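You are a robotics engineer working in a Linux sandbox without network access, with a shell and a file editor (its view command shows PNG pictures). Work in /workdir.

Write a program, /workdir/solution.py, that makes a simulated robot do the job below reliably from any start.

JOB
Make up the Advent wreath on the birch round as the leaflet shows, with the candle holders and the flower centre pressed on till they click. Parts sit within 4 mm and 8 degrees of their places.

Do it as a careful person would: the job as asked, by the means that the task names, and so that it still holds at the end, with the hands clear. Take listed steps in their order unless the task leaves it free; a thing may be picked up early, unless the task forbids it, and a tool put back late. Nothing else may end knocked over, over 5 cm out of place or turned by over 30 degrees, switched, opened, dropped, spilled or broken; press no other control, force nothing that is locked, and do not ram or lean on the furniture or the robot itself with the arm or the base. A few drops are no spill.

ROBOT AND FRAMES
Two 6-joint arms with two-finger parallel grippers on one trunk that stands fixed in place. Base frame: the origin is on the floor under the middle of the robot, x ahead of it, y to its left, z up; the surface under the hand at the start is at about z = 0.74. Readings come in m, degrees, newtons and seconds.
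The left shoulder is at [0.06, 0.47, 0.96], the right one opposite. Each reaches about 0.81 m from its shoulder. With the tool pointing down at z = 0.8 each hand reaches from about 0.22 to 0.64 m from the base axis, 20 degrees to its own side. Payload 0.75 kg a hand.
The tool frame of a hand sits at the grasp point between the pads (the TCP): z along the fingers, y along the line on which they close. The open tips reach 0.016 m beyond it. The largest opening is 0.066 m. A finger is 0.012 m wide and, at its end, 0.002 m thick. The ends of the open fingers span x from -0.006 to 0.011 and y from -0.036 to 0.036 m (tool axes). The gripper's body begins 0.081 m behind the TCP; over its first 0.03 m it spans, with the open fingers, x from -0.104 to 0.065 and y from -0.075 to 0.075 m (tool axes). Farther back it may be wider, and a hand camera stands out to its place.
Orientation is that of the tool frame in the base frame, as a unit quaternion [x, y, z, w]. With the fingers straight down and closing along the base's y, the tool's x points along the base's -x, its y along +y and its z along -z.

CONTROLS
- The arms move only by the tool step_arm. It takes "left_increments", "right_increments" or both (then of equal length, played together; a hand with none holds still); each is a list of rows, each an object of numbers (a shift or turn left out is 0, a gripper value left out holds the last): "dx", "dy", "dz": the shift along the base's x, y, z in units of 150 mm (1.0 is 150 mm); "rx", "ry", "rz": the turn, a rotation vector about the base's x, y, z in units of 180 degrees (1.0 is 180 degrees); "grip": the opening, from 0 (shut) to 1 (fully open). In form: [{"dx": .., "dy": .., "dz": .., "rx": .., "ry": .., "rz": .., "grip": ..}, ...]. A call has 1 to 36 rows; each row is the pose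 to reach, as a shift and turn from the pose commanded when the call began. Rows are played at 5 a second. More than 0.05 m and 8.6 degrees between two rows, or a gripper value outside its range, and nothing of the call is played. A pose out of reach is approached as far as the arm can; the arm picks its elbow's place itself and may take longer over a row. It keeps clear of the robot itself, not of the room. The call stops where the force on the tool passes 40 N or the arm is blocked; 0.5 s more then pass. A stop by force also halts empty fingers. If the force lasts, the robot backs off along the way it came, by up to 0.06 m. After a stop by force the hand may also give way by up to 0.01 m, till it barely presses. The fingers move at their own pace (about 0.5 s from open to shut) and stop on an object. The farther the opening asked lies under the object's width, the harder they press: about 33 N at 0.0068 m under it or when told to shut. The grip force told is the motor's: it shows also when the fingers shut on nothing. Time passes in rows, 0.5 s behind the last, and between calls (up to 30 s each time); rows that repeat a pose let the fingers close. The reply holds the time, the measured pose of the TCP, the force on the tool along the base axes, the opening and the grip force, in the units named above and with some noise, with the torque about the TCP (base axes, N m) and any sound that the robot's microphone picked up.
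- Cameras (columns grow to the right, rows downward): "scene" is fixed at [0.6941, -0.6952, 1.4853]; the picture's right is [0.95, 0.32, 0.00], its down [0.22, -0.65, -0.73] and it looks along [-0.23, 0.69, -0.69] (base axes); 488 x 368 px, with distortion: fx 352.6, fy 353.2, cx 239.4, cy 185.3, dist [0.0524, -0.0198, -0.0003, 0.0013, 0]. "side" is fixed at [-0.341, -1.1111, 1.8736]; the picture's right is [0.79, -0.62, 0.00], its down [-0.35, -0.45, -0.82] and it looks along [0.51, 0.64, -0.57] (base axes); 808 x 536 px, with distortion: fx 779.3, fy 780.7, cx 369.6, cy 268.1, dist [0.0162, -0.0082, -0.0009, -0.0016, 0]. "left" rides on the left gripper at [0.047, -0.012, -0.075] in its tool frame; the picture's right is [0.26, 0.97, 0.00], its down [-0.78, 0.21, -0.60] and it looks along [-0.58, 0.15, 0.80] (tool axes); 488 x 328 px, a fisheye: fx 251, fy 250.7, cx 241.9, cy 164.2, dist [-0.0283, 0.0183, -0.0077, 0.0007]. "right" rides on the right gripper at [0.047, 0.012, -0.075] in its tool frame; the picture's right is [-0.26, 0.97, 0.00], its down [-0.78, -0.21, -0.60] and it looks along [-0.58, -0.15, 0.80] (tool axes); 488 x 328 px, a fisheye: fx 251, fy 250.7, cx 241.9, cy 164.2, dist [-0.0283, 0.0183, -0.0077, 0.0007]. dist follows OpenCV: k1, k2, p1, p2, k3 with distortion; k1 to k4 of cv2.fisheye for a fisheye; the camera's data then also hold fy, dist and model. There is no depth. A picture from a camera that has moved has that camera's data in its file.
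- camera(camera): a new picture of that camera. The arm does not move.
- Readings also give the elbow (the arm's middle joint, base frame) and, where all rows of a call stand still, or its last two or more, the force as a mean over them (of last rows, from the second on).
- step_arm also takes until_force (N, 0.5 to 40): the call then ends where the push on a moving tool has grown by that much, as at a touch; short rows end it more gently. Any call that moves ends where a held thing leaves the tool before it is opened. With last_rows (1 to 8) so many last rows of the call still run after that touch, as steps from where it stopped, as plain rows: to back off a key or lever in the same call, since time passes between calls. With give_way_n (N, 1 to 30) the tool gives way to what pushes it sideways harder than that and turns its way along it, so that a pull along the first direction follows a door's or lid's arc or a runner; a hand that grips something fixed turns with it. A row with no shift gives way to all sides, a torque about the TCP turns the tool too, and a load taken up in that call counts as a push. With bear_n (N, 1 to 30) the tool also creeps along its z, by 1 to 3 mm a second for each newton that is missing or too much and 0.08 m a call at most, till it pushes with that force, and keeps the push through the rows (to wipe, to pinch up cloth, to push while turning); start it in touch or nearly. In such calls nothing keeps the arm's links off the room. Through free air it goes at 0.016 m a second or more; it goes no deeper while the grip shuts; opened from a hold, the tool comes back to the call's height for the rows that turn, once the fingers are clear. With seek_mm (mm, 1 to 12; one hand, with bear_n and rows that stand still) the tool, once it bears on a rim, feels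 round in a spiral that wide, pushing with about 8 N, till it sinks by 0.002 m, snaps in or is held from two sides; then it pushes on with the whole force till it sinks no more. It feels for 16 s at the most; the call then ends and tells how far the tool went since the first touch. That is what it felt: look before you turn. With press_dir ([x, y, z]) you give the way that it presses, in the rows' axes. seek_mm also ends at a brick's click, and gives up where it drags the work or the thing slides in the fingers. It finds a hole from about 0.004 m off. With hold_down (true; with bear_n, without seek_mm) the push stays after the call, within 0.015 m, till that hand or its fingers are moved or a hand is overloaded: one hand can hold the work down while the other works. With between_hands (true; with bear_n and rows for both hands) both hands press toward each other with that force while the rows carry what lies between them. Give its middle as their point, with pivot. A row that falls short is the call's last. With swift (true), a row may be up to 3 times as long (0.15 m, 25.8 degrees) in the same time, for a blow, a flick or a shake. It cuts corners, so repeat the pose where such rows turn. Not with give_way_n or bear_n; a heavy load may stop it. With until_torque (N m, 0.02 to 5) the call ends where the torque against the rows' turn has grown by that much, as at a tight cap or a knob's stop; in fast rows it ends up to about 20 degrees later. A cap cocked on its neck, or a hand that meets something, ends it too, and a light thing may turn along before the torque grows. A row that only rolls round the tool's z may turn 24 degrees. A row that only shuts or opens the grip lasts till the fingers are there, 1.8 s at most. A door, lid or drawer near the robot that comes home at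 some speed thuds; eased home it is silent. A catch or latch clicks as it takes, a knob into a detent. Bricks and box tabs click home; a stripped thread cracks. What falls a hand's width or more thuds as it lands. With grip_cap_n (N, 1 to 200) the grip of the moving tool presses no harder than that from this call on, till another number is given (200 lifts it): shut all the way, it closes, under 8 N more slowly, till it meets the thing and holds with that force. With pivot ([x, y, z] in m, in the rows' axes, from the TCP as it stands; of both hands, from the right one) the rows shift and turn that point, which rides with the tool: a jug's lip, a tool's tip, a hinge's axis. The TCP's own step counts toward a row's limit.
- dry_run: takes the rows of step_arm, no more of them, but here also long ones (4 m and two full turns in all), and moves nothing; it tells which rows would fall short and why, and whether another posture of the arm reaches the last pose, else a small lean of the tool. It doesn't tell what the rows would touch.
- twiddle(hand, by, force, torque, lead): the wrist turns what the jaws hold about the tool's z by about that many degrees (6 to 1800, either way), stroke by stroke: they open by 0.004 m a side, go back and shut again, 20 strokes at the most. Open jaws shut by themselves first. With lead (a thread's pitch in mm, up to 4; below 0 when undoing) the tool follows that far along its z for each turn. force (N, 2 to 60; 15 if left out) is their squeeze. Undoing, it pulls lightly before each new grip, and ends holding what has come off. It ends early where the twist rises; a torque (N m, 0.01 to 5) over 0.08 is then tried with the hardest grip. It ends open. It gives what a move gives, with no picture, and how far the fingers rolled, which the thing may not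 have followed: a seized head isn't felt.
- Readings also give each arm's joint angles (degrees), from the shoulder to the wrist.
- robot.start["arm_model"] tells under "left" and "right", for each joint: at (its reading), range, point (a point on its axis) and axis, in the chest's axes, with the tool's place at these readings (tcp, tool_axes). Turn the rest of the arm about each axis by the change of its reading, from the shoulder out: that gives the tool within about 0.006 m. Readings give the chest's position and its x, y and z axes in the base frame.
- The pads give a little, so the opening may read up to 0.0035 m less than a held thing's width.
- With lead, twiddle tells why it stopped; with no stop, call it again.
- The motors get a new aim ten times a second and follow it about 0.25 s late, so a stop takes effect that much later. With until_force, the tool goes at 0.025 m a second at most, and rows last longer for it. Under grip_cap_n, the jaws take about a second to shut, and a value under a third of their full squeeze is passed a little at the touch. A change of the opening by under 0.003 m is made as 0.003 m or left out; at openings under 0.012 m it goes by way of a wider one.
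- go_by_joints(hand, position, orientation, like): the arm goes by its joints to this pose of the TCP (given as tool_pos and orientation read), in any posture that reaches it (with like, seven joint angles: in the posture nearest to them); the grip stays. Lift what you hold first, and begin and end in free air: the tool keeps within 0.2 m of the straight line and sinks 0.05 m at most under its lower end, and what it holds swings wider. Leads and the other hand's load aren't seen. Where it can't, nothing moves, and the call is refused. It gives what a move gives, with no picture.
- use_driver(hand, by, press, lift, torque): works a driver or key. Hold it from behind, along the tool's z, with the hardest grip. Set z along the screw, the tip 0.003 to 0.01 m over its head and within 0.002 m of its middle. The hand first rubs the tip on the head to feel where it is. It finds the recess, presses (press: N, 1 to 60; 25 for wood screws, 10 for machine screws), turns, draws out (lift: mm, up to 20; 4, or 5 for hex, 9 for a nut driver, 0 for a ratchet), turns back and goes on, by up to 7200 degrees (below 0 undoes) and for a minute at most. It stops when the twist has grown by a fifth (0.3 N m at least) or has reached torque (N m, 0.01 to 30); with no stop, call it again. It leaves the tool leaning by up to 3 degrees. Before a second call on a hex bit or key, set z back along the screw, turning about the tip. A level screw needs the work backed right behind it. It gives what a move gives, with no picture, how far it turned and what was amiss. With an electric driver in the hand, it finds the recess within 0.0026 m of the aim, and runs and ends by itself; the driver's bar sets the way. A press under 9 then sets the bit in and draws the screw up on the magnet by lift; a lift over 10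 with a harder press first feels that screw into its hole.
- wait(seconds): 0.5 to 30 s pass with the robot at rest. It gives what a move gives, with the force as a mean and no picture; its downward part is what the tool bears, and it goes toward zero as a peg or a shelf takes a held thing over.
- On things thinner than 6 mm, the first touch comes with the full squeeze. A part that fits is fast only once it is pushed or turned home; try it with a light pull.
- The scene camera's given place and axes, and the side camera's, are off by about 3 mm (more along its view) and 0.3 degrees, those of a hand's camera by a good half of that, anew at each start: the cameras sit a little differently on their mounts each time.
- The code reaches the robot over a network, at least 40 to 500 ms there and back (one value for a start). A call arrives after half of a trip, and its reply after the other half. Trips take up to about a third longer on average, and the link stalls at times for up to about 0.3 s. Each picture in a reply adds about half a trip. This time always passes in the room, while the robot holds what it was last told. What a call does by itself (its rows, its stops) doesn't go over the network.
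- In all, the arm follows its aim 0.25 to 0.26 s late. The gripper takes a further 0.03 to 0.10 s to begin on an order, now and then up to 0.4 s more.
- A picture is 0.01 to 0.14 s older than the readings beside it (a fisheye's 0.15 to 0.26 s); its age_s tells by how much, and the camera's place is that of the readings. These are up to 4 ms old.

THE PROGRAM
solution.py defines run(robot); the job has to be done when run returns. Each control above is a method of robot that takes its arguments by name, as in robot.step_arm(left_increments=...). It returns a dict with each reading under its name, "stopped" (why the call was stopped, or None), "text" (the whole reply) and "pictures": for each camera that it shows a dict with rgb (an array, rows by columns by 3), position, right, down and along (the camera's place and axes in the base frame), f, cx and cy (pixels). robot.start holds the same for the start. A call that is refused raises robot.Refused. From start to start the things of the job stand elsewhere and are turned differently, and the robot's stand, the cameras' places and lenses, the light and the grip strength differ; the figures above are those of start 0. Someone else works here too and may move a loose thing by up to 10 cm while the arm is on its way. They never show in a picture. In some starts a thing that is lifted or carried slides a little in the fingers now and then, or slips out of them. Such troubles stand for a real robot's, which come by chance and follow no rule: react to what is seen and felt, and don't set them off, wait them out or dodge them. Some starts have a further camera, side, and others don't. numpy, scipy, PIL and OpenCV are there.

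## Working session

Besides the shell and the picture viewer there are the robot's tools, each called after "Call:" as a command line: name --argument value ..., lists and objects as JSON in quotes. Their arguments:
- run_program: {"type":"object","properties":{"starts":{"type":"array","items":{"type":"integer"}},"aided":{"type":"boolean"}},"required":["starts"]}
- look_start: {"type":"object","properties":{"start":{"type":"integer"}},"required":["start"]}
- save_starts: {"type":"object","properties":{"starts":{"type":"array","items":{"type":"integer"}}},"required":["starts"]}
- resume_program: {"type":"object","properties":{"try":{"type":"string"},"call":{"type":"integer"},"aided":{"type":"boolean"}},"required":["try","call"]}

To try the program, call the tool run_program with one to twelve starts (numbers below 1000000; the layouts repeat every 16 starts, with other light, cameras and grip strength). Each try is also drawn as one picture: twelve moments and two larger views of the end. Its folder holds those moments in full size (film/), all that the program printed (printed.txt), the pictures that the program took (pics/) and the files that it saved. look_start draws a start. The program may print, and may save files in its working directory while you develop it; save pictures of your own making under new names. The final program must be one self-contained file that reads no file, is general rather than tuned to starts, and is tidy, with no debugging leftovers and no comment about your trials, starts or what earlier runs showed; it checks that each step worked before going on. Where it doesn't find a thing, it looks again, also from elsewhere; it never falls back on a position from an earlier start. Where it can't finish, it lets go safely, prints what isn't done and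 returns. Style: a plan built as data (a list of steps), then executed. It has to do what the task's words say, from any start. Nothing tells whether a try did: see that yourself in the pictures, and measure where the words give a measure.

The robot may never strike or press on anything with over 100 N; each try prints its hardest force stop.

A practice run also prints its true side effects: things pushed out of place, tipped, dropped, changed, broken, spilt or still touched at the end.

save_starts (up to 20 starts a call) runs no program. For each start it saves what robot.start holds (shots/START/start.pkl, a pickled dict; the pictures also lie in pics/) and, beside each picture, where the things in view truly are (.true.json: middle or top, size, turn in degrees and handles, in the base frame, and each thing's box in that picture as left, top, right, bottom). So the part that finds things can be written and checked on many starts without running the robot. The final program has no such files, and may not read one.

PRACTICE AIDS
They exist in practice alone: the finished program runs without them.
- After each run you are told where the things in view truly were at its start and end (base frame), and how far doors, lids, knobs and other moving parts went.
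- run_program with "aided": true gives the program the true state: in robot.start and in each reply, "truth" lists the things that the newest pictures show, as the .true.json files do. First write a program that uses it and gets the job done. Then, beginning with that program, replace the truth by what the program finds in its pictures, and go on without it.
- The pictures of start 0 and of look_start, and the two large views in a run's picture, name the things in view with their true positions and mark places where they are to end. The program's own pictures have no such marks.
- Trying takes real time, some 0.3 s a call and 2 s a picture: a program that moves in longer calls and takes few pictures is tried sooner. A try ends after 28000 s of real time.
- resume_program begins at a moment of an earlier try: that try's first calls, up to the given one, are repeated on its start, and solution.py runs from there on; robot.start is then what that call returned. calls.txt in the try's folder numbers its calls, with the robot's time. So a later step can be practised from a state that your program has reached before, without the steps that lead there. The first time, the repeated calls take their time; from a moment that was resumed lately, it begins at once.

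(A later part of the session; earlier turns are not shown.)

```bash
cd /workdir; ls; wc -l src/*.py; cat build.sh
```

```text
__pycache__
build.sh
cal.pkl
common.py
dl.py
dl2.py
dots.py
e7cal.pkl
ed.py
lib.py
lib2.py
mount.pkl
pics
plant.py
rp.py
runs
sc.py
shape.py
shots
sim.py
solution.py
sp.py
src
src_016
src_019
src_old
src_pre17
st.py
start0
t1.py
t10.py
t11.py
t12.py
t13.py
t14.py
t15.py
t16.py
t17.py
t18.py
t19.py
t2.py
t20.py
t21.py
t22.py
t23.py
t24.py
t25.py
t26.py
t27.py
t28.py
t29.py
t3.py
t30.py
t31.py
t32.py
t33.py
t34.py
t35.py
t36.py
t37.py
t38.py
t39.py
t4.py
t40.py
t41.py
t42.py
t43.py
t44.py
t45.py
t46.py
t47.py
t48.py
t49.py
t5.py
t50.py
t51.py
t52.py
t53.py
t54.py
t55.py
t56.py
t57.py
t58.py
t59.py
t6.py
t60.py
t61.py
t62.py
t63.py
t64.py
t65.py
t66.py
t67.py
t68.py
t69.py
t7.py
t70.py
t71.py
t72.py
t73.py
t74.py
t75.py
t76.py
t77.py
t78.py
t79.py
t8.py
t9.py
v
   158 src/a1_geometry.py
   287 src/a2_views.py
   243 src/a3_arm.py
   223 src/a4_world.py
   109 src/a5_sight.py
   176 src/a6_search.py
    95 src/a7_moves.py
   181 src/a8_grips.py
   334 src/a9_actions.py
    45 src/dev.py
    22 src/e10.py
    18 src/e12.py
    34 src/e2.py
    34 src/e3.py
    30 src/e4.py
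    24 src/e5.py
    35 src/e6.py
    26 src/e7.py
     1 src/e8.py
    15 src/e9.py
    42 src/exp0.py
    22 src/kin0.py
   173 src/z_plan.py
  2327 total
#!/bin/bash
# build.sh dev [eN] : everything + recorder (+ experiment) ; build.sh : final (debug lines stripped)
cd /workdir
if [ -n "$1" ]; then cat src/a*.py src/z*.py src/dev.py ${2:+src/$2.py} > solution.py; else cat src/a*.py src/z*.py | grep -v '^ *debug(' > solution.py; fi
python -m py_compile solution.py && wc -l solution.py
```

```bash
cd /workdir; cat src/a1_geometry.py src/a2_views.py
```

```text
"""Make up the Advent wreath on the birch round.

Both arms calibrate themselves on the holes of the round. Every part is then
found with a hand camera, gripped, measured again in the fingers, set in its
place and checked. Lengths are in metres and angles in radians.
"""
from contextlib import contextmanager, suppress
from copy import copy
from dataclasses import dataclass
from functools import cached_property
from itertools import chain, islice, product

import cv2
import numpy as np
from scipy.ndimage import distance_transform_edt
from scipy.optimize import least_squares
from scipy.spatial import cKDTree
from scipy.spatial.transform import Rotation

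MM, DEG = 1e-3, np.pi / 180
UP = np.array([0.0, 0.0, 1.0])


class Trouble(Exception):
    """A step did not go as planned."""


class Stopped(Trouble):
    """The robot broke off a move."""


# ---------------------------------------------------------------- geometry

def rot_x(a):
    c, s = np.cos(a), np.sin(a)
    return np.array([[1, 0, 0], [0, c, -s], [0, s, c]])


def rot_y(a):
    c, s = np.cos(a), np.sin(a)
    return np.array([[c, 0, s], [0, 1, 0], [-s, 0, c]])


def rot_z(a):
    c, s = np.cos(a), np.sin(a)
    return np.array([[c, -s, 0], [s, c, 0], [0, 0, 1]])


def turn(vector):
    """The rotation matrix of a rotation vector."""
    return cv2.Rodrigues(np.asarray(vector, float))[0]


def turn_of(matrix):
    """The rotation vector of a rotation matrix."""
    return Rotation.from_matrix(matrix).as_rotvec()


def pose(position, rotation=np.eye(3)):
    result = np.eye(4)
    result[:3, :3], result[:3, 3] = rotation, position
    return result


def inverse(frame):
    return pose(-frame[:3, 3] @ frame[:3, :3], frame[:3, :3].T)


def carry(frame, points):
    """Points given in a frame, expressed in that frame's parent."""
    return np.asarray(points) @ frame[:3, :3].T + frame[:3, 3]


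def shifted(frame, shift):
    return pose(frame[:3, 3] + shift, frame[:3, :3])


def norm(vectors):
    return np.sqrt(np.sum(np.square(vectors), axis=-1))


def unit(vectors):
    return np.asarray(vectors) / np.maximum(norm(vectors), 1e-12)[..., None]


def angle_between(a, b):
    return np.arccos(np.clip(np.sum(unit(a) * unit(b), axis=-1), -1, 1))


def wrap(angle, period=2 * np.pi):
    return (angle + period / 2) % period - period / 2


def heading(angle):
    return np.stack([np.cos(angle), np.sin(angle), np.zeros_like(angle)], axis=-1)


def bearing(vector):
    return np.arctan2(vector[..., 1], vector[..., 0])


def swing(source, target):
    """The smallest rotation that takes one direction to another."""
    axis = np.cross(source, target)
    if norm(axis) < 1e-9:
        axis = np.cross(source, [0.6, 0.8, 0.0])
    return turn(unit(axis) * angle_between(source, target))


def attitude(yaw, lean):
    """Fingers down, tips leaning out along the yaw, closing line level."""
    return rot_z(yaw) @ rot_y(-lean) @ np.diag([-1.0, 1.0, -1.0])


# -------------------------------------------------------------- kinematics

UPPER_ARM, FOREARM, WRIST_TO_TCP = np.array([0.0597, 0.0, 0.30]), 0.30, 0.1997
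WRIST_REACH = 0.600
LINK_TO_TOOL = np.array([[0.0, 0, 1], [0, 1, 0], [-1, 0, 0]])
JOINT_LOW = np.array([-170, -95, -80, -150, 12, -160]) * DEG
JOINT_HIGH = np.array([170, 66, 82, 150, 120, 160]) * DEG


def forward(shoulder, q):
    """The tool frame at these joint angles."""
    upper = rot_z(q[0]) @ rot_y(q[1])
    fore = upper @ rot_y(q[2])
    hand = fore @ rot_x(q[3]) @ rot_y(q[4]) @ rot_x(q[5])
    tcp = shoulder + upper @ UPPER_ARM + fore[:, 0] * FOREARM + hand[:, 0] * WRIST_TO_TCP
    return pose(tcp, hand @ LINK_TO_TOOL)


def backward(shoulder, tool):
    """The joint angles, elbow up, that come nearest to a tool frame."""
    wrist = tool[:3, 3] - WRIST_TO_TCP * tool[:3, 2] - shoulder
    upper, span = norm(UPPER_ARM), norm(wrist)
    rise = np.arcsin(wrist[2] / span)
    at_shoulder = np.arccos(np.clip((upper**2 + span**2 - FOREARM**2) / (2 * upper * span), -1, 1))
    at_wrist = np.arccos(np.clip((FOREARM**2 + span**2 - upper**2) / (2 * FOREARM * span), -1, 1))
    waist, lift = bearing(wrist), np.arctan2(UPPER_ARM[2], UPPER_ARM[0]) - rise - at_shoulder
    w = (rot_z(waist) @ rot_y(at_wrist - rise)).T @ tool[:3, :3] @ LINK_TO_TOOL.T
    return np.array([waist, lift, at_wrist - rise - lift, np.arctan2(w[1, 0], -w[2, 0]),
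                     np.arccos(np.clip(w[0, 0], -1, 1)), np.arctan2(w[0, 1], w[0, 2])])


def solve(shoulder, tool):
    """Joint angles for a tool frame, or None where the arm is not at ease or too near the trunk."""
    wrist = tool[:3, 3] - WRIST_TO_TCP * tool[:3, 2]
    if norm(wrist - shoulder) > WRIST_REACH or wrist[0] < np.interp(wrist[2], (1.0, 1.03), (0.22, 0.15)):
        return None
    q = backward(shoulder, tool)
    return q if np.all((q > JOINT_LOW) & (q < JOINT_HIGH)) else None


def jacobian(function, x, step=1e-5):
    base = function(x)
    return np.stack([(function(x + d) - base) / step for d in np.eye(len(x)) * step], axis=-1)


# ------------------------------------------------------------------- views

def camera_frame(picture):
    axes = np.array([picture["right"], picture["down"], picture["along"]], float).T
    return pose(picture["position"], Rotation.from_matrix(axes).as_matrix())


class View:
    """A hand camera's picture, placed by the arm's calibration."""

    def __init__(self, picture, arm):
        self.rgb, self.arm, self.width = picture["rgb"], arm, arm.width
        self.focal = np.array([picture["f"], picture["fy"]])
        self.centre = np.array([picture["cx"], picture["cy"]])
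        self.lens = np.r_[np.asarray(picture["dist"], float)[::-1], 1.0]
        self.q = arm.q
        self.place()

    def frame_for(self, errors):
        tool = forward(self.arm.shoulder, self.q + errors[:6])
        return tool @ pose(errors[6:9], turn(errors[9:12])) @ self.arm.mount

    def place(self):
        self.tool = forward(self.arm.shoulder, self.q + self.arm.errors[:6])
        self.frame = self.frame_for(self.arm.errors)
        self.eye = self.frame[:3, 3]
        return self

    def project(self, points, frame=None):
        frame = self.frame if frame is None else frame
        local = (np.asarray(points) - frame[:3, 3]) @ frame[:3, :3]
        off_axis = np.maximum(norm(local[..., :2]), 1e-12)
        angle = np.minimum(np.arctan2(off_axis, local[..., 2]), 1.5)
        radius = angle * np.polyval(self.lens, angle**2)
        return self.centre + self.focal * local[..., :2] * (radius / off_axis)[..., None]

    def rays(self, pixels):
        flat = (np.asarray(pixels, float) - self.centre) / self.focal
        radius = angle = np.maximum(norm(flat), 1e-12)
        for _ in range(4):
            angle = radius / np.polyval(self.lens, angle**2)
        local = np.concatenate([flat * (np.sin(angle) / radius)[..., None], np.cos(angle)[..., None]], -1)
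        return local @ self.frame[:3, :3].T

    def on_level(self, pixels, z):
        rays = self.rays(pixels)
        return self.eye + rays * ((z - self.eye[2]) / np.minimum(rays[..., 2], -1e-3))[..., None]

    @cached_property
    def smooth(self):
        return blur(self.rgb, 0.7)

    @cached_property
    def tones(self):
        """Log red/green, log blue/green and log green, each against the mat's."""
        red, green, blue = cv2.split(np.log(self.smooth + 6) - self.arm.white)
        return red - green, blue - green, green

    @property
    def fingers(self):
        return [carry(self.tool, finger_points(self.width, side)) for side in (-1, 1)]

    @cached_property
    def clear(self):
        """1 where neither a finger nor the lens hood is in the way."""
        mask = np.zeros(self.rgb.shape[:2], np.uint8)
        cv2.circle(mask, self.centre.astype(int).tolist(), 256, 1, -1)
        for finger in self.fingers:
            fill(mask, self.project(finger), 0)
        return cv2.erode(mask, disc(5), borderValue=0).astype(np.float32)

    def without(self, *bodies):
        """This view with convex bodies, given by points, masked out as well."""
        other, mask = copy(self), self.clear.copy()
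        for points in bodies:
            fill(mask, self.project(points), 0)
        other.clear = cv2.erode(mask, disc(3))
        return other

    @cached_property
    def colours(self):
        """For each colour of the parts, from -1 (surely not) to 1 (surely)."""
        red, blue, green = self.tones
        across, down = np.gradient(np.log(np.exp(green) + 0.1))
        a, b, c = (blur(product, 2.2) for product in (across * across, down * down, across * down))
        grain = np.sqrt(np.maximum((a + b) / 2 - np.hypot((a - b) / 2, c), 0))
        grain = np.log(cv2.medianBlur(np.clip(grain * 1275, 0, 255).astype(np.uint8), 13) / np.float32(1275) + 0.005)
        soft_red, soft_blue = blur(red, 1.5), blur(blue, 1.5)
        tests = {"green": [(-0.17 - red) / 0.1],
                 "red": [(red - 0.75) / 0.2, (blue + 0.7) / 0.15],
                 "pink": [(red - 0.39) / 0.08, (0.95 - red) / 0.1, (blue + 0.2 + 0.35 * red) / 0.1],
                 "brass": [(-0.6 - blue) / 0.15, (red - 0.05) / 0.1, (-blue - red) / 0.1],
                 "scales": [(grain + 3.2) / 0.4, (soft_red - 0.07) / 0.04, (0.42 - soft_red) / 0.06, (soft_blue + 0.33) / 0.06]}
        colours = {name: np.clip(np.min(margins, axis=0), -1, 1) for name, margins in tests.items()}
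        for name, glint in (("pink", (red > -0.03) & (blue > 0.03) & (green > -0.6)), ("brass", green > 0)):
            colours[name] = np.where(glint, cv2.morphologyEx(colours[name], cv2.MORPH_CLOSE, disc(21)), colours[name])
        return {**colours, "pin": (red - blue) / 0.15, "bore": -np.log(norm(self.smooth) + 30) / 0.3}


def disc(size):
    return cv2.getStructuringElement(cv2.MORPH_ELLIPSE, (size, size))


def blur(image, sigma):
    return cv2.GaussianBlur(np.float32(image), (0, 0), sigma)


def fill(image, pixels, value):
    cv2.fillConvexPoly(image, cv2.convexHull(np.int32(np.clip(pixels, -2000, 2000) * 16)), value, shift=4)


def sample(image, pixels):
    """An image's values at a table of pixels; 0 outside it."""
    return cv2.remap(image, np.float32(pixels), None, cv2.INTER_LINEAR)


def find_dots(view):
    """Dark spots on bare wood: column, row and area of each."""
    grey = blur(view.rgb @ np.float32([0.45, 0.45, 0.1]), 0.7)
    ground = cv2.morphologyEx(grey, cv2.MORPH_CLOSE, disc(25))
    dark = (grey < 0.68 * ground) & (ground > 60)
    count, labels, boxes, _ = cv2.connectedComponentsWithStats(dark.astype(np.uint8))
    dots = []
    for label in range(1, count):
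        x, y, w, h, area = boxes[label]
        cut = min(x, y) < 4 or x + w > grey.shape[1] - 4 or y + h > grey.shape[0] - 4
        if cut or not max(3, 0.45 * w * h) <= area <= 1200:
            continue
        window = np.s_[y - 4:y + h + 4, x - 4:x + w + 4]
        spot = (labels[window] == label).astype(np.uint8)
        inner = cv2.dilate(spot, np.ones((3, 3), np.uint8))
        ring = (cv2.dilate(spot, disc(7)) > 0) & (inner == 0)
        wood = np.median(grey[window][ring])
        red, green, blue = np.median(view.rgb[window][ring], axis=0)
        if grey[window][ring].min() < 0.62 * wood or grey[window].min() > 0.58 * wood:
            continue
        weight = np.clip(0.9 - grey[window] / wood, 0, 0.45) / 0.45 * inner
        if red > 1.1 * blue and green > 0.6 * red and weight.sum() > 1:
            rows, columns = np.mgrid[window]
            dots.append([np.average(columns, weights=weight), np.average(rows, weights=weight), weight.sum()])
    return np.array(dots).reshape(-1, 3)


def pair_up(found, expected, limit):
    """Indices of the found and expected points that are each other's nearest."""
    if not len(found) or not len(expected):
        return np.zeros((2, 0), int)
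    apart = norm(found[:, None] - expected[None])
    pairs = [(i, j) for i, j in enumerate(apart.argmin(1)) if apart[i, j] < limit and apart[:, j].argmin() == i]
    return np.array(pairs, int).reshape(-1, 2).T


# ------------------------------------------------------------- calibration

TABLE_TOP, MAT_TOP, RACK_TOP, ROUND_TOP = 0.740, 0.748, 0.767, 0.773
RACK_ROWS = (0.19, 0.26, 0.33, -0.19)
RACK_HOLES = np.array([(x, y, RACK_TOP) for y in RACK_ROWS for x in (-0.105, -0.035, 0.035, 0.105)])
CANDLE_SLOTS = range(24, 28)
HOLE_RING = 0.103
HOLE_ANGLES = (45 + 30 * np.arange(12)) * DEG
ARM_DOUBT = np.r_[np.array([1.5, 0.6, 0.6, 4, 1.2, 2.5]) * DEG, [2 * MM] * 3, [0.25 * DEG] * 3]
DOT_NOISE = 0.35


def flat_frame(x, y, yaw):
    return pose([x, y, 0], rot_z(yaw))


def holes_of(x, y, yaw):
    """The round's twelve holes, anticlockwise; every third takes a holder."""
    return np.array([x, y, ROUND_TOP]) + HOLE_RING * heading(HOLE_ANGLES + yaw)


def find_round(view):
    """The round's place in one view and its dots by hole, without prior knowledge."""
    dots = find_dots(view)
    flat = view.on_level(dots[:, :2], ROUND_TOP) @ [1, 1j, 0]
    ring = HOLE_RING * np.exp(1j * HOLE_ANGLES)
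    guesses = []
    for a in flat:
        for b in flat:
            scale = (b - a) / (ring[1] - ring[0])
            if 0.7 < abs(scale) < 1.4:
                miss = np.abs(flat[:, None] - (a + scale * (ring - ring[0]))).min(0)
                guesses.append((np.exp(-(miss / 0.015)**2).sum(), a - scale * ring[0], scale))
    best = None
    for _, middle, scale in sorted(guesses, key=lambda guess: -guess[0])[:8]:
        spot = np.array([middle.real, middle.imag, np.angle(scale)])
        holes, bent = holes_of(*spot), np.zeros(6)

        def seen(change):
            return view.project(holes, pose(view.eye + change[:3], turn(change[3:]) @ view.frame[:3, :3]))

        i, j = pair_up(np.c_[flat.real, flat.imag], (middle + scale * ring).view(float).reshape(-1, 2), 0.018)
        for limit in (6, 3, 1.5):
            if len(i) >= 4:
                bent = least_squares(lambda c: np.r_[(seen(c)[j] - dots[i, :2]).ravel(), c[:3] / 0.04, c[3:] / 0.1],
                                     bent, loss="soft_l1").x
                i, j = pair_up(dots[:, :2], seen(bent), limit)
        if len(i) >= 6 and norm(bent[3:]) < 12 * DEG and (best is None or len(i) > len(best[1])):
            best = spot, i, j
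    if best is None:
        return None
    spot, i, j = best
    reach = holes_of(*spot)[j] - view.eye
    size = dots[i, 2] * norm(reach)**3 / -reach[:, 2]
    first = int(np.argmax([size[j % 3 == k].mean() if np.any(j % 3 == k) else 0 for k in range(3)]))
    yaw = wrap(spot[2] + first * 30 * DEG, 90 * DEG)
    j = (j + round((spot[2] - yaw) / (30 * DEG))) % 12
    return np.r_[spot[:2], yaw], dots[i, :2], j


class Calibration:
    """One estimate of both arms' errors and of the place and turn of the round and of the mat."""

    def __init__(self, arms):
        self.state = np.zeros(30)
        self.cover = np.diag(np.r_[ARM_DOUBT, ARM_DOUBT, np.ones(6)]**2)
        self.spot, self.mat = self.state[24:27], self.state[27:]
        self.slots = {arm.side: slice(12 * k, 12 * k + 12) for k, arm in enumerate(arms)}
        for arm in arms:
            arm.errors = self.state[self.slots[arm.side]]

    @property
    def middle(self):
        return np.r_[self.spot[:2], ROUND_TOP]

    def holes(self, state=None):
        """The twelve holes of the round, then those of the racks."""
        state = self.state if state is None else state
        return np.vstack([holes_of(*state[24:27]), carry(flat_frame(*state[27:]), RACK_HOLES)])

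    def predict(self, state, sightings):
        holes = self.holes(state)
        return np.concatenate([view.project(holes[j], view.frame_for(state[self.slots[view.arm.side]])).ravel()
                               for view, _, j in sightings])

    def learn(self, sightings):
        """Take (view, pixels, holes) sightings in, if they agree with each other."""
        sightings = [sighting for sighting in sightings if len(sighting[2])]
        if not sightings:
            return False
        seen = np.concatenate([pixels.ravel() for _, pixels, _ in sightings])
        state, known = self.state.copy(), np.linalg.inv(self.cover)
        for tolerance in (30, 10, 3, 1.5, 1, 1):
            miss = seen - self.predict(state, sightings)
            slope = jacobian(lambda s: self.predict(s, sightings), state)
            weighted = slope.T / (1 + (miss / tolerance)**2) / DOT_NOISE**2
            cover = np.linalg.inv(known + weighted @ slope)
            state = state + cover @ (weighted @ miss - known @ (state - self.state))
        self.miss = np.percentile(np.abs(miss), 70)
        if self.miss < 1.5:
            self.state[:], self.cover = state, cover
        return self.miss < 1.5

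    def sighting(self, view, holes, slack):
        """The dots of a view that lie about where these holes are expected."""
        holes = np.array(list(holes), int)
        dots, expected = find_dots(view), self.holes()[holes]
        room = cv2.distanceTransform(view.clear.astype(np.uint8), cv2.DIST_L2, 3)
        dots = dots[room[dots[:, 1].astype(int), dots[:, 0].astype(int)] > 1 + 0.6 * np.sqrt(dots[:, 2]), :2]
        found = view.on_level(dots, expected[0, 2] if len(holes) else ROUND_TOP)
        i, j = pair_up(found, expected, 3 * slack + 3 * MM)
        if len(i):
            moves = found[i] - expected[j]
            agreed = norm(moves - np.median(moves, axis=0)) < 3 * MM + slack
            i, j = i[agreed], j[agreed]
        return view, dots[i], holes[j]

    def follow(self, sightings, slack):
        """Refresh the place of the round, which may have slid, and place the views anew."""
        self.cover[24:27, 24:27] += np.diag([slack, slack, slack / HOLE_RING / 2])**2
        agreed = self.learn(sightings)
        for view, _, _ in sightings:
            view.place()
        return agreed

    @contextmanager
    def supple(self):
        """For a while, let the arms' errors give way to what is seen in their present postures."""
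        errors, cover = self.state[:24].copy(), self.cover.copy()
        self.cover[:24, :24] += np.diag(np.tile(np.r_[[0.2 * DEG] * 6, np.zeros(6)], 2)**2)
        try:
            yield
        finally:
            self.state[:24], self.cover = errors, cover
```

```bash
cd /workdir; cat src/a3_arm.py src/a4_world.py
```

```text
# -------------------------------------------------------------------- arms

MAX_OPENING, PRESS_LIMIT = 0.066, 31.0
# How far a joint rests from its aim after being dragged to larger or to smaller angles.
LAG_UP = np.array([-0.22, 0.35, -0.3, -0.25, -0.25, -0.25]) * DEG
LAG_DOWN = np.array([0.2, 2.5, 0.7, 0.25, 0.45, 0.25]) * DEG
PLAY_DOUBT = np.array([0.1, 0.2, 0.3, 0.4, 0.3, 0.3]) * DEG
STIFFNESS = np.array([43, 265, 227, 10, 37, 10])


def between(start, end, pace, spin=6 * DEG):
    """Frames along a straight line, the end included."""
    shift, twist = (end - start)[:3, 3], turn_of(end[:3, :3] @ start[:3, :3].T)
    count = int(np.ceil(max(norm(shift) / pace, norm(twist) / spin, 1)))
    return [pose(start[:3, 3] + share * shift, turn(share * twist) @ start[:3, :3])
            for share in np.arange(1, count + 1) / count]


def sweep(shoulder, start, end, pace=0.03):
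    """Joint angles along a straight line in joint space, easing out."""
    for count in range(1, 200):
        path = start + np.sin(np.linspace(0, np.pi / 2, count + 1))[:, None] * (end - start)
        frames = [forward(shoulder, q) for q in path]
        if all(len(between(a, b, pace)) == 1 for a, b in zip(frames, frames[1:])):
            return list(path[1:])


class Play:
    """Guesses at the two ends of each joint's dead band, sharpened by how the joint answers small moves."""

    def __init__(self, random, lag):
        self.random = random
        self.ends = np.array([LAG_UP, LAG_DOWN])[:, None] + random.normal(size=(400, 6)) * PLAY_DOUBT
        self.ends += random.normal(size=self.ends.shape) * (LAG_DOWN - LAG_UP) / 7
        self.learn(lag, np.zeros(6))

    def moves(self, lag, guesses=None):
        """How far the joints would move from these lags behind their aims, by each guess."""
        low, high = self.ends[:, :guesses]
        return np.clip(lag[..., None, :], low, high) - lag[..., None, :]

    def learn(self, lag, moved):
        odds = (1 + ((self.moves(lag) - moved) / (0.15 * DEG))**2)**-3
        for joint, chance in enumerate((odds / odds.sum(0)).T):
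            self.ends[:, :, joint] = self.ends[:, self.random.choice(len(chance), len(chance), p=chance), joint]
        self.ends += self.random.normal(size=self.ends.shape) * 0.04 * DEG


class Arm:
    """One arm. Joint angles are the motors'; frames are the calibrated ones."""

    def __init__(self, robot, side):
        self.robot, self.side, self.errors = robot, side, np.zeros(12)
        model, start = robot.start["arm_model"][side], robot.start
        self.shoulder = np.array(start["chest position"]) + np.array(model["point"][1]) @ np.array(start["chest axes"])
        self.read(start)
        self.aim = self.q.copy()
        self.mount = inverse(forward(self.shoulder, self.q)) @ camera_frame(start["pictures"][side])
        self.random = np.random.default_rng(0)
        self.home = pose([0.36, 0.5 * np.sign(self.shoulder[1]), 1.0], attitude(0, 10 * DEG))
        self.load = self.white = self.other = self.play = None
        self.clicked = False

    def read(self, reply):
        """Take a reply in; the joint angles are refined by the tool's pose, which is told more finely."""
        mirror = -np.sign(self.shoulder[1])
        q = (np.delete(reply[self.side + "_joint angles"], 2) * [mirror, 1, 1, mirror, 1, mirror] - [0, 0, 90, 0, 0, 0]) * DEG
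        told = pose(reply[self.side + "_tool_pos"], Rotation.from_quat(reply[self.side + "_orientation"]).as_matrix())

        def misfit(angles):
            tool = forward(self.shoulder, angles)
            return np.r_[(tool - told)[:3, 3] / (0.1 * MM), turn_of(tool[:3, :3] @ told[:3, :3].T) / (0.05 * DEG), (angles - q) / (0.04 * DEG)]

        self.q = q - np.linalg.lstsq(jacobian(misfit, q), misfit(q), rcond=None)[0]
        self.width, self.force = reply[self.side + "_width"], np.array(reply[self.side + "_contact_force"])
        self.reply = reply

    def order(self, control, **arguments):
        try:
            reply = getattr(self.robot, control)(**arguments)
        except self.robot.Refused as refusal:
            raise Trouble(f"refused: {refusal}") from refusal
        self.clicked |= "snap" in reply["text"]
        self.read(reply)
        self.other.read(reply)
        return reply

    def tool_at(self, q):
        return forward(self.shoulder, q + self.errors[:6])

    @property
    def tool(self):
        return self.tool_at(self.q)

    @property
    def shape(self):
        """Points on the hand and on its load, in the tool frame."""
        return np.vstack([hand_points(self.width)] + ([self.load.points] if self.load else []))

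    def joints_for(self, tool):
        return backward(self.shoulder, tool) - self.errors[:6]

    def look(self):
        reply = self.robot.camera(camera=self.side)
        self.other.clicked |= "snap" in reply["text"]
        self.clicked |= "snap" in reply["text"]
        return View(reply["pictures"][self.side], self)

    def send(self, frames, grip=None, **options):
        """Play motor frames as the rows of one call."""
        origin, rows = forward(self.shoulder, self.aim), []
        for frame in frames:
            shift, spin = (frame - origin)[:3, 3] / 0.15, turn_of(frame[:3, :3] @ origin[:3, :3].T) / np.pi
            rows.append(dict(zip(("dx", "dy", "dz", "rx", "ry", "rz"), np.r_[shift, spin].round(9).tolist())))
            if grip is not None:
                rows[-1]["grip"] = float(np.clip(grip / MAX_OPENING, 0, 1))
        reply = self.order("step_arm", **{self.side + "_increments": rows}, **options)
        self.aim = self.q.copy() if reply["stopped"] else backward(self.shoulder, frames[-1])
        if reply["stopped"]:
            raise Stopped(reply["stopped"])
        if "out of reach" in reply["text"]:
            self.hold()

    def shift(self, shift, rows=1, rest=0, **options):
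        origin = forward(self.shoulder, self.aim)
        shares = np.minimum(np.arange(1, rows + rest + 1) / rows, 1)
        self.send([shifted(origin, share * np.asarray(shift)) for share in shares], **options)

    def set_grip(self, opening, **options):
        self.shift(np.zeros(3), grip=opening, **options)

    def relax(self):
        """Aim so that the arm neither moves nor pushes."""
        frames = between(forward(self.shoulder, self.aim), forward(self.shoulder, self.q - (LAG_UP + LAG_DOWN) / 2), 0.006, 2 * DEG)[-30:]
        self.send(frames + frames[-1:])

    def drive(self, path, rest=0, **options):
        """Drag the joints along a path of angles, each aim leading by the joint's friction."""
        frames, last, lag = [forward(self.shoulder, self.aim)], self.q, self.q - self.aim
        for q in path:
            moving = np.clip(np.abs(q - last) / (0.15 * DEG), 0, 1)
            lag = np.clip(lag + moving * (np.where(q > last, LAG_UP, LAG_DOWN) - lag), LAG_UP, LAG_DOWN)
            frames += between(frames[-1], forward(self.shoulder, q - lag), 0.049, 8.5 * DEG)
            last = q
        frames = frames[1:] + frames[-1:] * rest
        for first in range(0, len(frames), 36):
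            self.send(frames[first:first + 36], **options)
        self.play = Play(self.random, self.q - self.aim)

    def line(self, tool, pace=0.015, **options):
        self.drive([self.joints_for(frame) for frame in between(self.tool, tool, pace)], **options)

    def glide(self, q, **options):
        self.drive(sweep(self.shoulder, self.q, q), **options)

    def jump(self, q):
        """Go to q by the robot's own planner, which also resets its aim."""
        tool = forward(self.shoulder, q)
        self.order("go_by_joints", hand=self.side, position=tool[:3, 3].tolist(), like=list(self.reply[self.side + "_joint angles"]),
                   orientation=Rotation.from_matrix(tool[:3, :3]).as_quat().tolist())
        self.aim = np.array(q)

    def hold(self):
        """Reset the aim to where the arm stands."""
        self.jump(self.q - (LAG_UP + LAG_DOWN) / 2)

    def offset(self, point, target):
        return carry(self.tool, point) - target

    def leverage(self, point):
        """How a point of the tool moves with each joint."""
        return jacobian(lambda q: carry(self.tool_at(q), point), self.q)

    def nudge(self, point, target, weights=(1, 1, 0.5), push=0.0):
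        """One shift of the aim that should bring a point of the tool, which bears down with a push, to a target.

        Shifts are preferred that leave the wrist at rest and the shoulder ready to sink.
        Tells by how many newtons the push has grown, if something held the point up.
        """
        origin, before, moving = forward(self.shoulder, self.aim), self.q, self.leverage(point)
        aiming = jacobian(lambda shift: backward(self.shoulder, shifted(origin, shift)), np.zeros(3))
        wanted, lag, yielding = -self.offset(point, target), before - self.aim, moving[2] / STIFFNESS
        low, high = self.play.ends.mean(1)
        if push:
            lag = np.clip(lag - push * yielding, low, high)
        best = wanted
        for spread in (12 * MM, 5 * MM, 2 * MM, 0.7 * MM):
            shifts = np.vstack([best, best + self.random.normal(size=(1000, 3)) * spread])
            lags = lag - shifts @ aiming.T
            moves = self.play.moves(lags, 16)
            misses = (moves @ moving.T - wanted) * weights
            unrest = np.c_[0.5 * np.maximum(lags[:, 1] - low[1], 0), 0.25 * moves.mean(1)[:, 2:]] * MM / DEG
            best = shifts[np.argmin(norm(misses.mean(1))**2 + 0.3 * misses.var(1).sum(1) + norm(unrest)**2 + 0.001 * norm(shifts)**2)]
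        expected = moving @ self.play.moves(lag - aiming @ best).mean(0)
        debug('nudge', best / MM, 'want', wanted / MM, 'exp', expected / MM, (self.play.moves(lag - aiming @ best).mean(0) / DEG).round(2).tolist())
        self.shift(best, rows=int(norm(best) / 0.008) + 1, rest=1)
        debug('   got', moving @ (self.q - before) / MM, ((self.q - before) / DEG).round(2).tolist())
        return (moving @ (self.q - before) - expected)[2] / (moving[2] @ yielding)

    def steer(self, point, target, weights=(1, 1, 0.5)):
        """A nudge in free air, which also teaches where the joints' dead bands end."""
        before = self.q
        self.nudge(point, target, weights)
        self.play.learn(before - self.aim, self.q - before)

    def settle(self, point, target, tolerance, tries):
        """Steer until a point of the tool is at a target."""
        tolerance = np.asarray(tolerance)
        for _ in range(tries):
            if norm(self.offset(point, target) / tolerance) > 1:
                self.steer(point, target, tolerance.min() / tolerance)

    def sink(self, point, target, force, push=0.0):
        """Take a point of the tool straight down to a target, pushing with no more than a force; tells the push."""
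        for _ in range(12):
            height = self.offset(point, target)[2]
            if height < 0.5 * MM or push > force or self.clicked:
                break
            push = max(push + self.nudge(point, target + max(height - 3 * MM, -1 * MM) * UP, (1, 1, 0.7), push), 0.0)
            debug('  sink', self.offset(point, target) / MM, push, self.force, (self.q - self.aim) / DEG)
        return push

    def press(self, point, spot, inward):
        """Bear down harder and harder till a click, keeping a point of the tool over a spot; wiggle at the end."""
        drawn = np.zeros(3)
        with suppress(Stopped):
            for _ in range(25):
                if self.clicked or self.force[2] > PRESS_LIMIT:
                    break
                moving = self.leverage(point)
                give = moving @ (moving[2] / STIFFNESS)
                before, drawn = drawn, drawn - 0.7 * self.offset(point, spot) * [1, 1, 0]
                drawn *= min(1, 3 * MM / max(norm(drawn), MM))
                self.shift(drawn - before - 2.5 * give * [inward, inward, 1], rows=2, rest=1)
                debug('  press', self.offset(point, spot) / MM, self.force, (self.q - self.aim) / DEG)
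            outward = heading(bearing(spot - self.shoulder))
            for way in (outward, np.cross(UP, outward)):
                if not self.clicked:
                    origin = forward(self.shoulder, self.aim)
                    self.send([shifted(origin, size * MM * way) for size in (2, 4, 4, 2, 0, -2, -4, -4, -2, 0)])
                    debug('  press wiggle', self.offset(point, spot) / MM, self.force, (self.q - self.aim) / DEG)


# ------------------------------------------------------------------- world

def lathe(rings, count):
    """Points on circles about the z axis, each given by height and radius."""
    circle = heading(np.arange(count) * 2 * np.pi / count)
    return (rings[:, None, :1] * UP + rings[:, None, 1:] * circle).reshape(-1, 3)


class Kind:
    """A sort of part: convex round pieces, and any leaves.

    A piece has a colour, the mm by which its outline may stray, and rings of (height, radius) in mm above the foot.
    """

    def __init__(self, name, pieces, middle, core, bore=None, leaves=0, leaf=()):
        self.name, self.middle, self.core, self.leaves = name, middle * MM, core * MM, leaves
        self.colour, sections = pieces[-1][0], [np.array(rings, float) for _, _, rings in pieces]
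        self.pieces = [(colour, rough * MM, lathe(np.array(rings) * MM, 36)) for colour, rough, rings in pieces]
        self.bore = None if bore is None else np.array(bore) * MM
        if leaves:
            blade = np.array([(x, side * y, z) for x, y, z in leaf for side in (-1, 1)]) * MM
            self.pieces += [(self.colour, 2 * MM, blade @ rot_z(2 * np.pi * k / leaves)) for k in range(leaves)]
            sections.append(np.array([(0, leaf[-1][0] / 2), (0, leaf[-1][0]), (3, leaf[-1][0])]))
        self.rings = np.vstack(sections) * MM
        self.hull = lathe(self.rings, 24 if leaves else 12)
        self.height, self.radius = self.rings.max(0)
        solid = np.zeros((200, 200), np.uint8)
        for rings in sections:
            fill(solid, np.vstack([rings[:, ::-1], rings[:, ::-1] * [0, 1]]) + [0, 40], 1)
        self.gaps = (distance_transform_edt(1 - solid) - distance_transform_edt(solid) + solid) * MM

    def distance(self, height, radius):
        place = np.stack([height / MM + 40, radius / MM], -1)
        cell = np.clip(place, 0, 199)
        return self.gaps[tuple(np.rint(cell).astype(int).T)].T + norm(place - cell) * MM

    def at(self, middle, axis=UP, spin=0.0):
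        return Part(self, pose(middle - self.middle * axis, swing(UP, axis) @ rot_z(spin)))


PIN = ("pin", 0, [(0, 1.9), (0.8, 2.75), (16, 2.75)])
BALL = [(37.7 - 16.75 * np.cos(a), 16.75 * np.sin(a)) for a in np.linspace(0, np.pi, 19)]
GREEN = Kind("green leaf whorl", [("green", 0.5, [(0, 8), (12, 8)])], 4, 34, (12, 2.9), 6,
             [(0, 0, 4), (20, 15, 4), (31, 17.2, 4), (41, 15.8, 4.7), (51, 10.8, 5.2), (58, 5.8, 5.6), (64.3, 0, 6)])
RED = Kind("red petal whorl", [("red", 0.5, [(0, 8), (12, 8)])], 4, 30, (12, 2.9), 7,
           [(0, 0, 4), (17, 13.5, 4), (27, 14.7, 4), (35, 12.5, 4.7), (42, 8.8, 5.2), (47, 4.9, 5.6), (52, 0, 6)])
CENTRE = Kind("flower centre", [("brass", 0.1, [(0, 8.7), (12.5, 8.8), (14.2, 8.6), (17.3, 4.5)])], 8, 8, (0, 3.3))
HOLDER = Kind("candle holder", [("brass", 0, [(0, 3), (0.6, 3.75), (16, 3.75)]), ("brass", 0.3, [(14.6, 12), (17.1, 18.7), (17.6, 18.7)]),
                                ("brass", 0.8, [(36, 13.7), (37, 13.7)]), ("brass", 0.3, [(16, 12.4), (35, 12.4)])], 26, 13, (36.5, 12.2))
CONE = Kind("pine cone pick", [PIN, ("scales", 1.5, [(15, 9), (19, 15), (26, 17.5), (35, 17.5), (45, 12.5), (54, 5)])], 33, 16)
BAUBLE = Kind("bauble pick", [PIN, ("brass", 0.2, [(15.4, 6), (23, 6)]), ("pink", 0.2, BALL)], 37.7, 17)
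CANDLE = Kind("red candle", [("red", 0.1, [(0, 9.5), (1, 10.3), (86, 10.3), (96, 3)])], 48, 10)
ROUND = Kind("birch round", [("wood", 2, [(0, 133), (25, 133)]), ("green", 0, [(25, 3), (58, 3)])], 25, 133)
STOCK = {GREEN: 1, RED: 1, CANDLE: 4, BAUBLE: 4, CONE: 4, HOLDER: 4, CENTRE: 1}


@dataclass(eq=False)
class Part:
    """A part with its frame: the origin is its foot and z is its axis."""
    kind: Kind
    frame: np.ndarray

    @property
    def foot(self):
        return self.frame[:3, 3]

    @property
    def axis(self):
        return self.frame[:3, 2]

    @property
    def middle(self):
        return self.foot + self.kind.middle * self.axis

    @property
    def tilt(self):
        return angle_between(self.axis, UP)

    @property
    def points(self):
        return carry(self.frame, self.kind.hull)

    def moved(self, frame):
        return Part(self.kind, frame @ self.frame)

    def changed(self, change):
        """The part shifted by change[:3] and turned about its middle by change[3:]."""
        return self.moved(pose(self.middle + change[:3], turn(change[3:])) @ pose(-self.middle))

    def change_from(self, other):
        return np.r_[self.middle - other.middle, turn_of(self.frame[:3, :3] @ other.frame[:3, :3].T)]

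    def distance(self, points):
        offset = points - self.foot
        height = offset @ self.axis
        return self.kind.distance(height, norm(offset - height[..., None] * self.axis))


def lattice(xs, ys, zs):
    return np.stack(np.meshgrid(xs, ys, zs), -1).reshape(-1, 3) * MM


def finger_points(opening, side):
    """Points on one finger, in the tool frame."""
    points = []
    for z in (16, 12, 7, 2, -4, -11, -19, -28, -38, -50, -63, -76):
        low, high, thick = (np.interp(z, (-76, -50, 16), ends) for ends in ((-20, -24, -4), (20, 28, 7), (26, 28, 2)))
        points.append(lattice(np.linspace(low, high, 3), side * (opening / MM / 2 + np.array([0, thick])), [z]))
    return np.vstack(points)


HAND_BODY = np.vstack([lattice((-20, 0, 20), np.linspace(-75, 75, 11), (-100, -76)),
                       lattice((-40, 18), (-22, 0, 22), np.linspace(-230, -85, 7)),
                       lattice((-112, -90, -68), (-22, 0, 22), (-140, -96)),
                       lattice((44, 66), (-20, 0, 20), (-85,)), lattice((57,), (-20, 0, 20), (-73,))])


def hand_points(opening):
    return np.vstack([finger_points(opening, -1), finger_points(opening, 1), HAND_BODY])


def block(x, y, z):
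    """A box between these bounds: its frame and half sizes."""
    bounds = np.array([x, y, z], float)
    return pose(bounds.mean(1)), np.diff(bounds)[:, 0] / 2


HOLE_DEPTH = 0.015
MAT_BLOCKS = ([block((-0.16, 0.16), (-0.42, 0.42), (0, MAT_TOP))]
              + [block((-0.12, 0.12), (y - 0.015, y + 0.015), (0, RACK_TOP)) for y in RACK_ROWS])
STATION_BLOCKS = [block((-0.174, 0.062), (0.463, 0.8), (0, 0.823)),
                  (pose([0.185, 0, MAT_TOP], rot_y(31 * DEG)) @ pose([0.1, 0, 0.15]), np.array([0.1, 0.23, 0.16])),
                  block((-0.4, 0.6), (-1, 1), (0, TABLE_TOP))]


class World:
    """What is known of the table: the station, the mat with its racks, the round and the parts."""

    def __init__(self, arms):
        self.arms, self.calibration = arms, Calibration(arms)
        self.loose, self.filled, self.vanished, self.tried, self.redone = [], [], [], [], []
        self.station = STATION_BLOCKS
        arms[0].other, arms[1].other = arms[1], arms[0]

    def narrowed(self):
        """This world without the margin that allows for the box and the leaflet standing a little elsewhere."""
        other = copy(self)
        other.station = [(frame, half - [9 * MM, 9 * MM, 0]) for frame, half in STATION_BLOCKS]
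        return other

    def without(self, part):
        other = copy(self)
        other.loose = [loose for loose in self.loose if loose is not part]
        return other

    @property
    def wreath(self):
        return flat_frame(*self.calibration.spot)

    @property
    def parts(self):
        return self.loose + [place.part.moved(self.wreath) for place in self.filled]

    def missing(self, kind):
        return STOCK[kind] - sum(part.kind is kind for part in self.parts)

    def lose(self, part):
        """Note that a part is no longer where it was; the Trouble to raise."""
        self.loose = self.without(part).loose
        self.vanished.append(part)
        return Trouble(f"lost sight of the {part.kind.name}")

    @property
    def mat(self):
        return flat_frame(*self.calibration.mat)

    @property
    def round(self):
        return ROUND.at(self.calibration.middle)

    @property
    def blocks(self):
        mat = self.mat
        return [(mat @ frame, half) for frame, half in MAT_BLOCKS + self.station]

    def fixed_distance(self, points):
        gaps = self.round.distance(points)
        for frame, half in self.blocks:
            beyond = np.abs(carry(inverse(frame), points)) - half
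            gaps = np.minimum(gaps, norm(np.maximum(beyond, 0)) + np.minimum(beyond.max(-1), 0))
        return gaps

    def in_sight(self, eye, points):
        """Which points no rack, box or leaflet hides from an eye, and which aren't sunk into the round."""
        free = self.round.distance(points) > -1.5 * MM
        for frame, half in self.blocks[1:-1]:
            start, way = carry(inverse(frame), eye), (points - eye) @ frame[:3, :3] + 1e-9
            near, far = (-np.sign(way) * half - start) / way, (np.sign(way) * half - start) / way
            free &= np.maximum(near.max(-1), 0) > np.minimum(far.min(-1), 1)
        return free

    def distance(self, points):
        """How far each point is from everything known."""
        gaps, flat = self.fixed_distance(points), points.reshape(-1, 3)
        low, high = flat.min(0) - 0.1, flat.max(0) + 0.1
        for part in self.parts:
            if np.all((low < part.middle) & (part.middle < high)):
                gaps = np.minimum(gaps, part.distance(points))
        return gaps

    def clearance(self, points):
        return self.distance(points).min()

    def taken(self, point, margin):
        return any(part.distance(point[None])[0] < margin for part in self.parts)

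    def socketed(self, part):
        """Whether a part stands on the stem, if it is one for that, or else in a hole or a holder."""
        miss = part.foot - (self.calibration.middle[None] if part.kind in (GREEN, RED, CENTRE) else self.calibration.holes())
        highest = 0.033 if part.kind in (RED, CENTRE) else 0.008 if part.kind in (GREEN, CANDLE) else -0.005
        return part.tilt < 12 * DEG and np.any((norm(miss[:, :2]) < 5 * MM) & (miss[:, 2] > -0.022) & (miss[:, 2] < highest))
```

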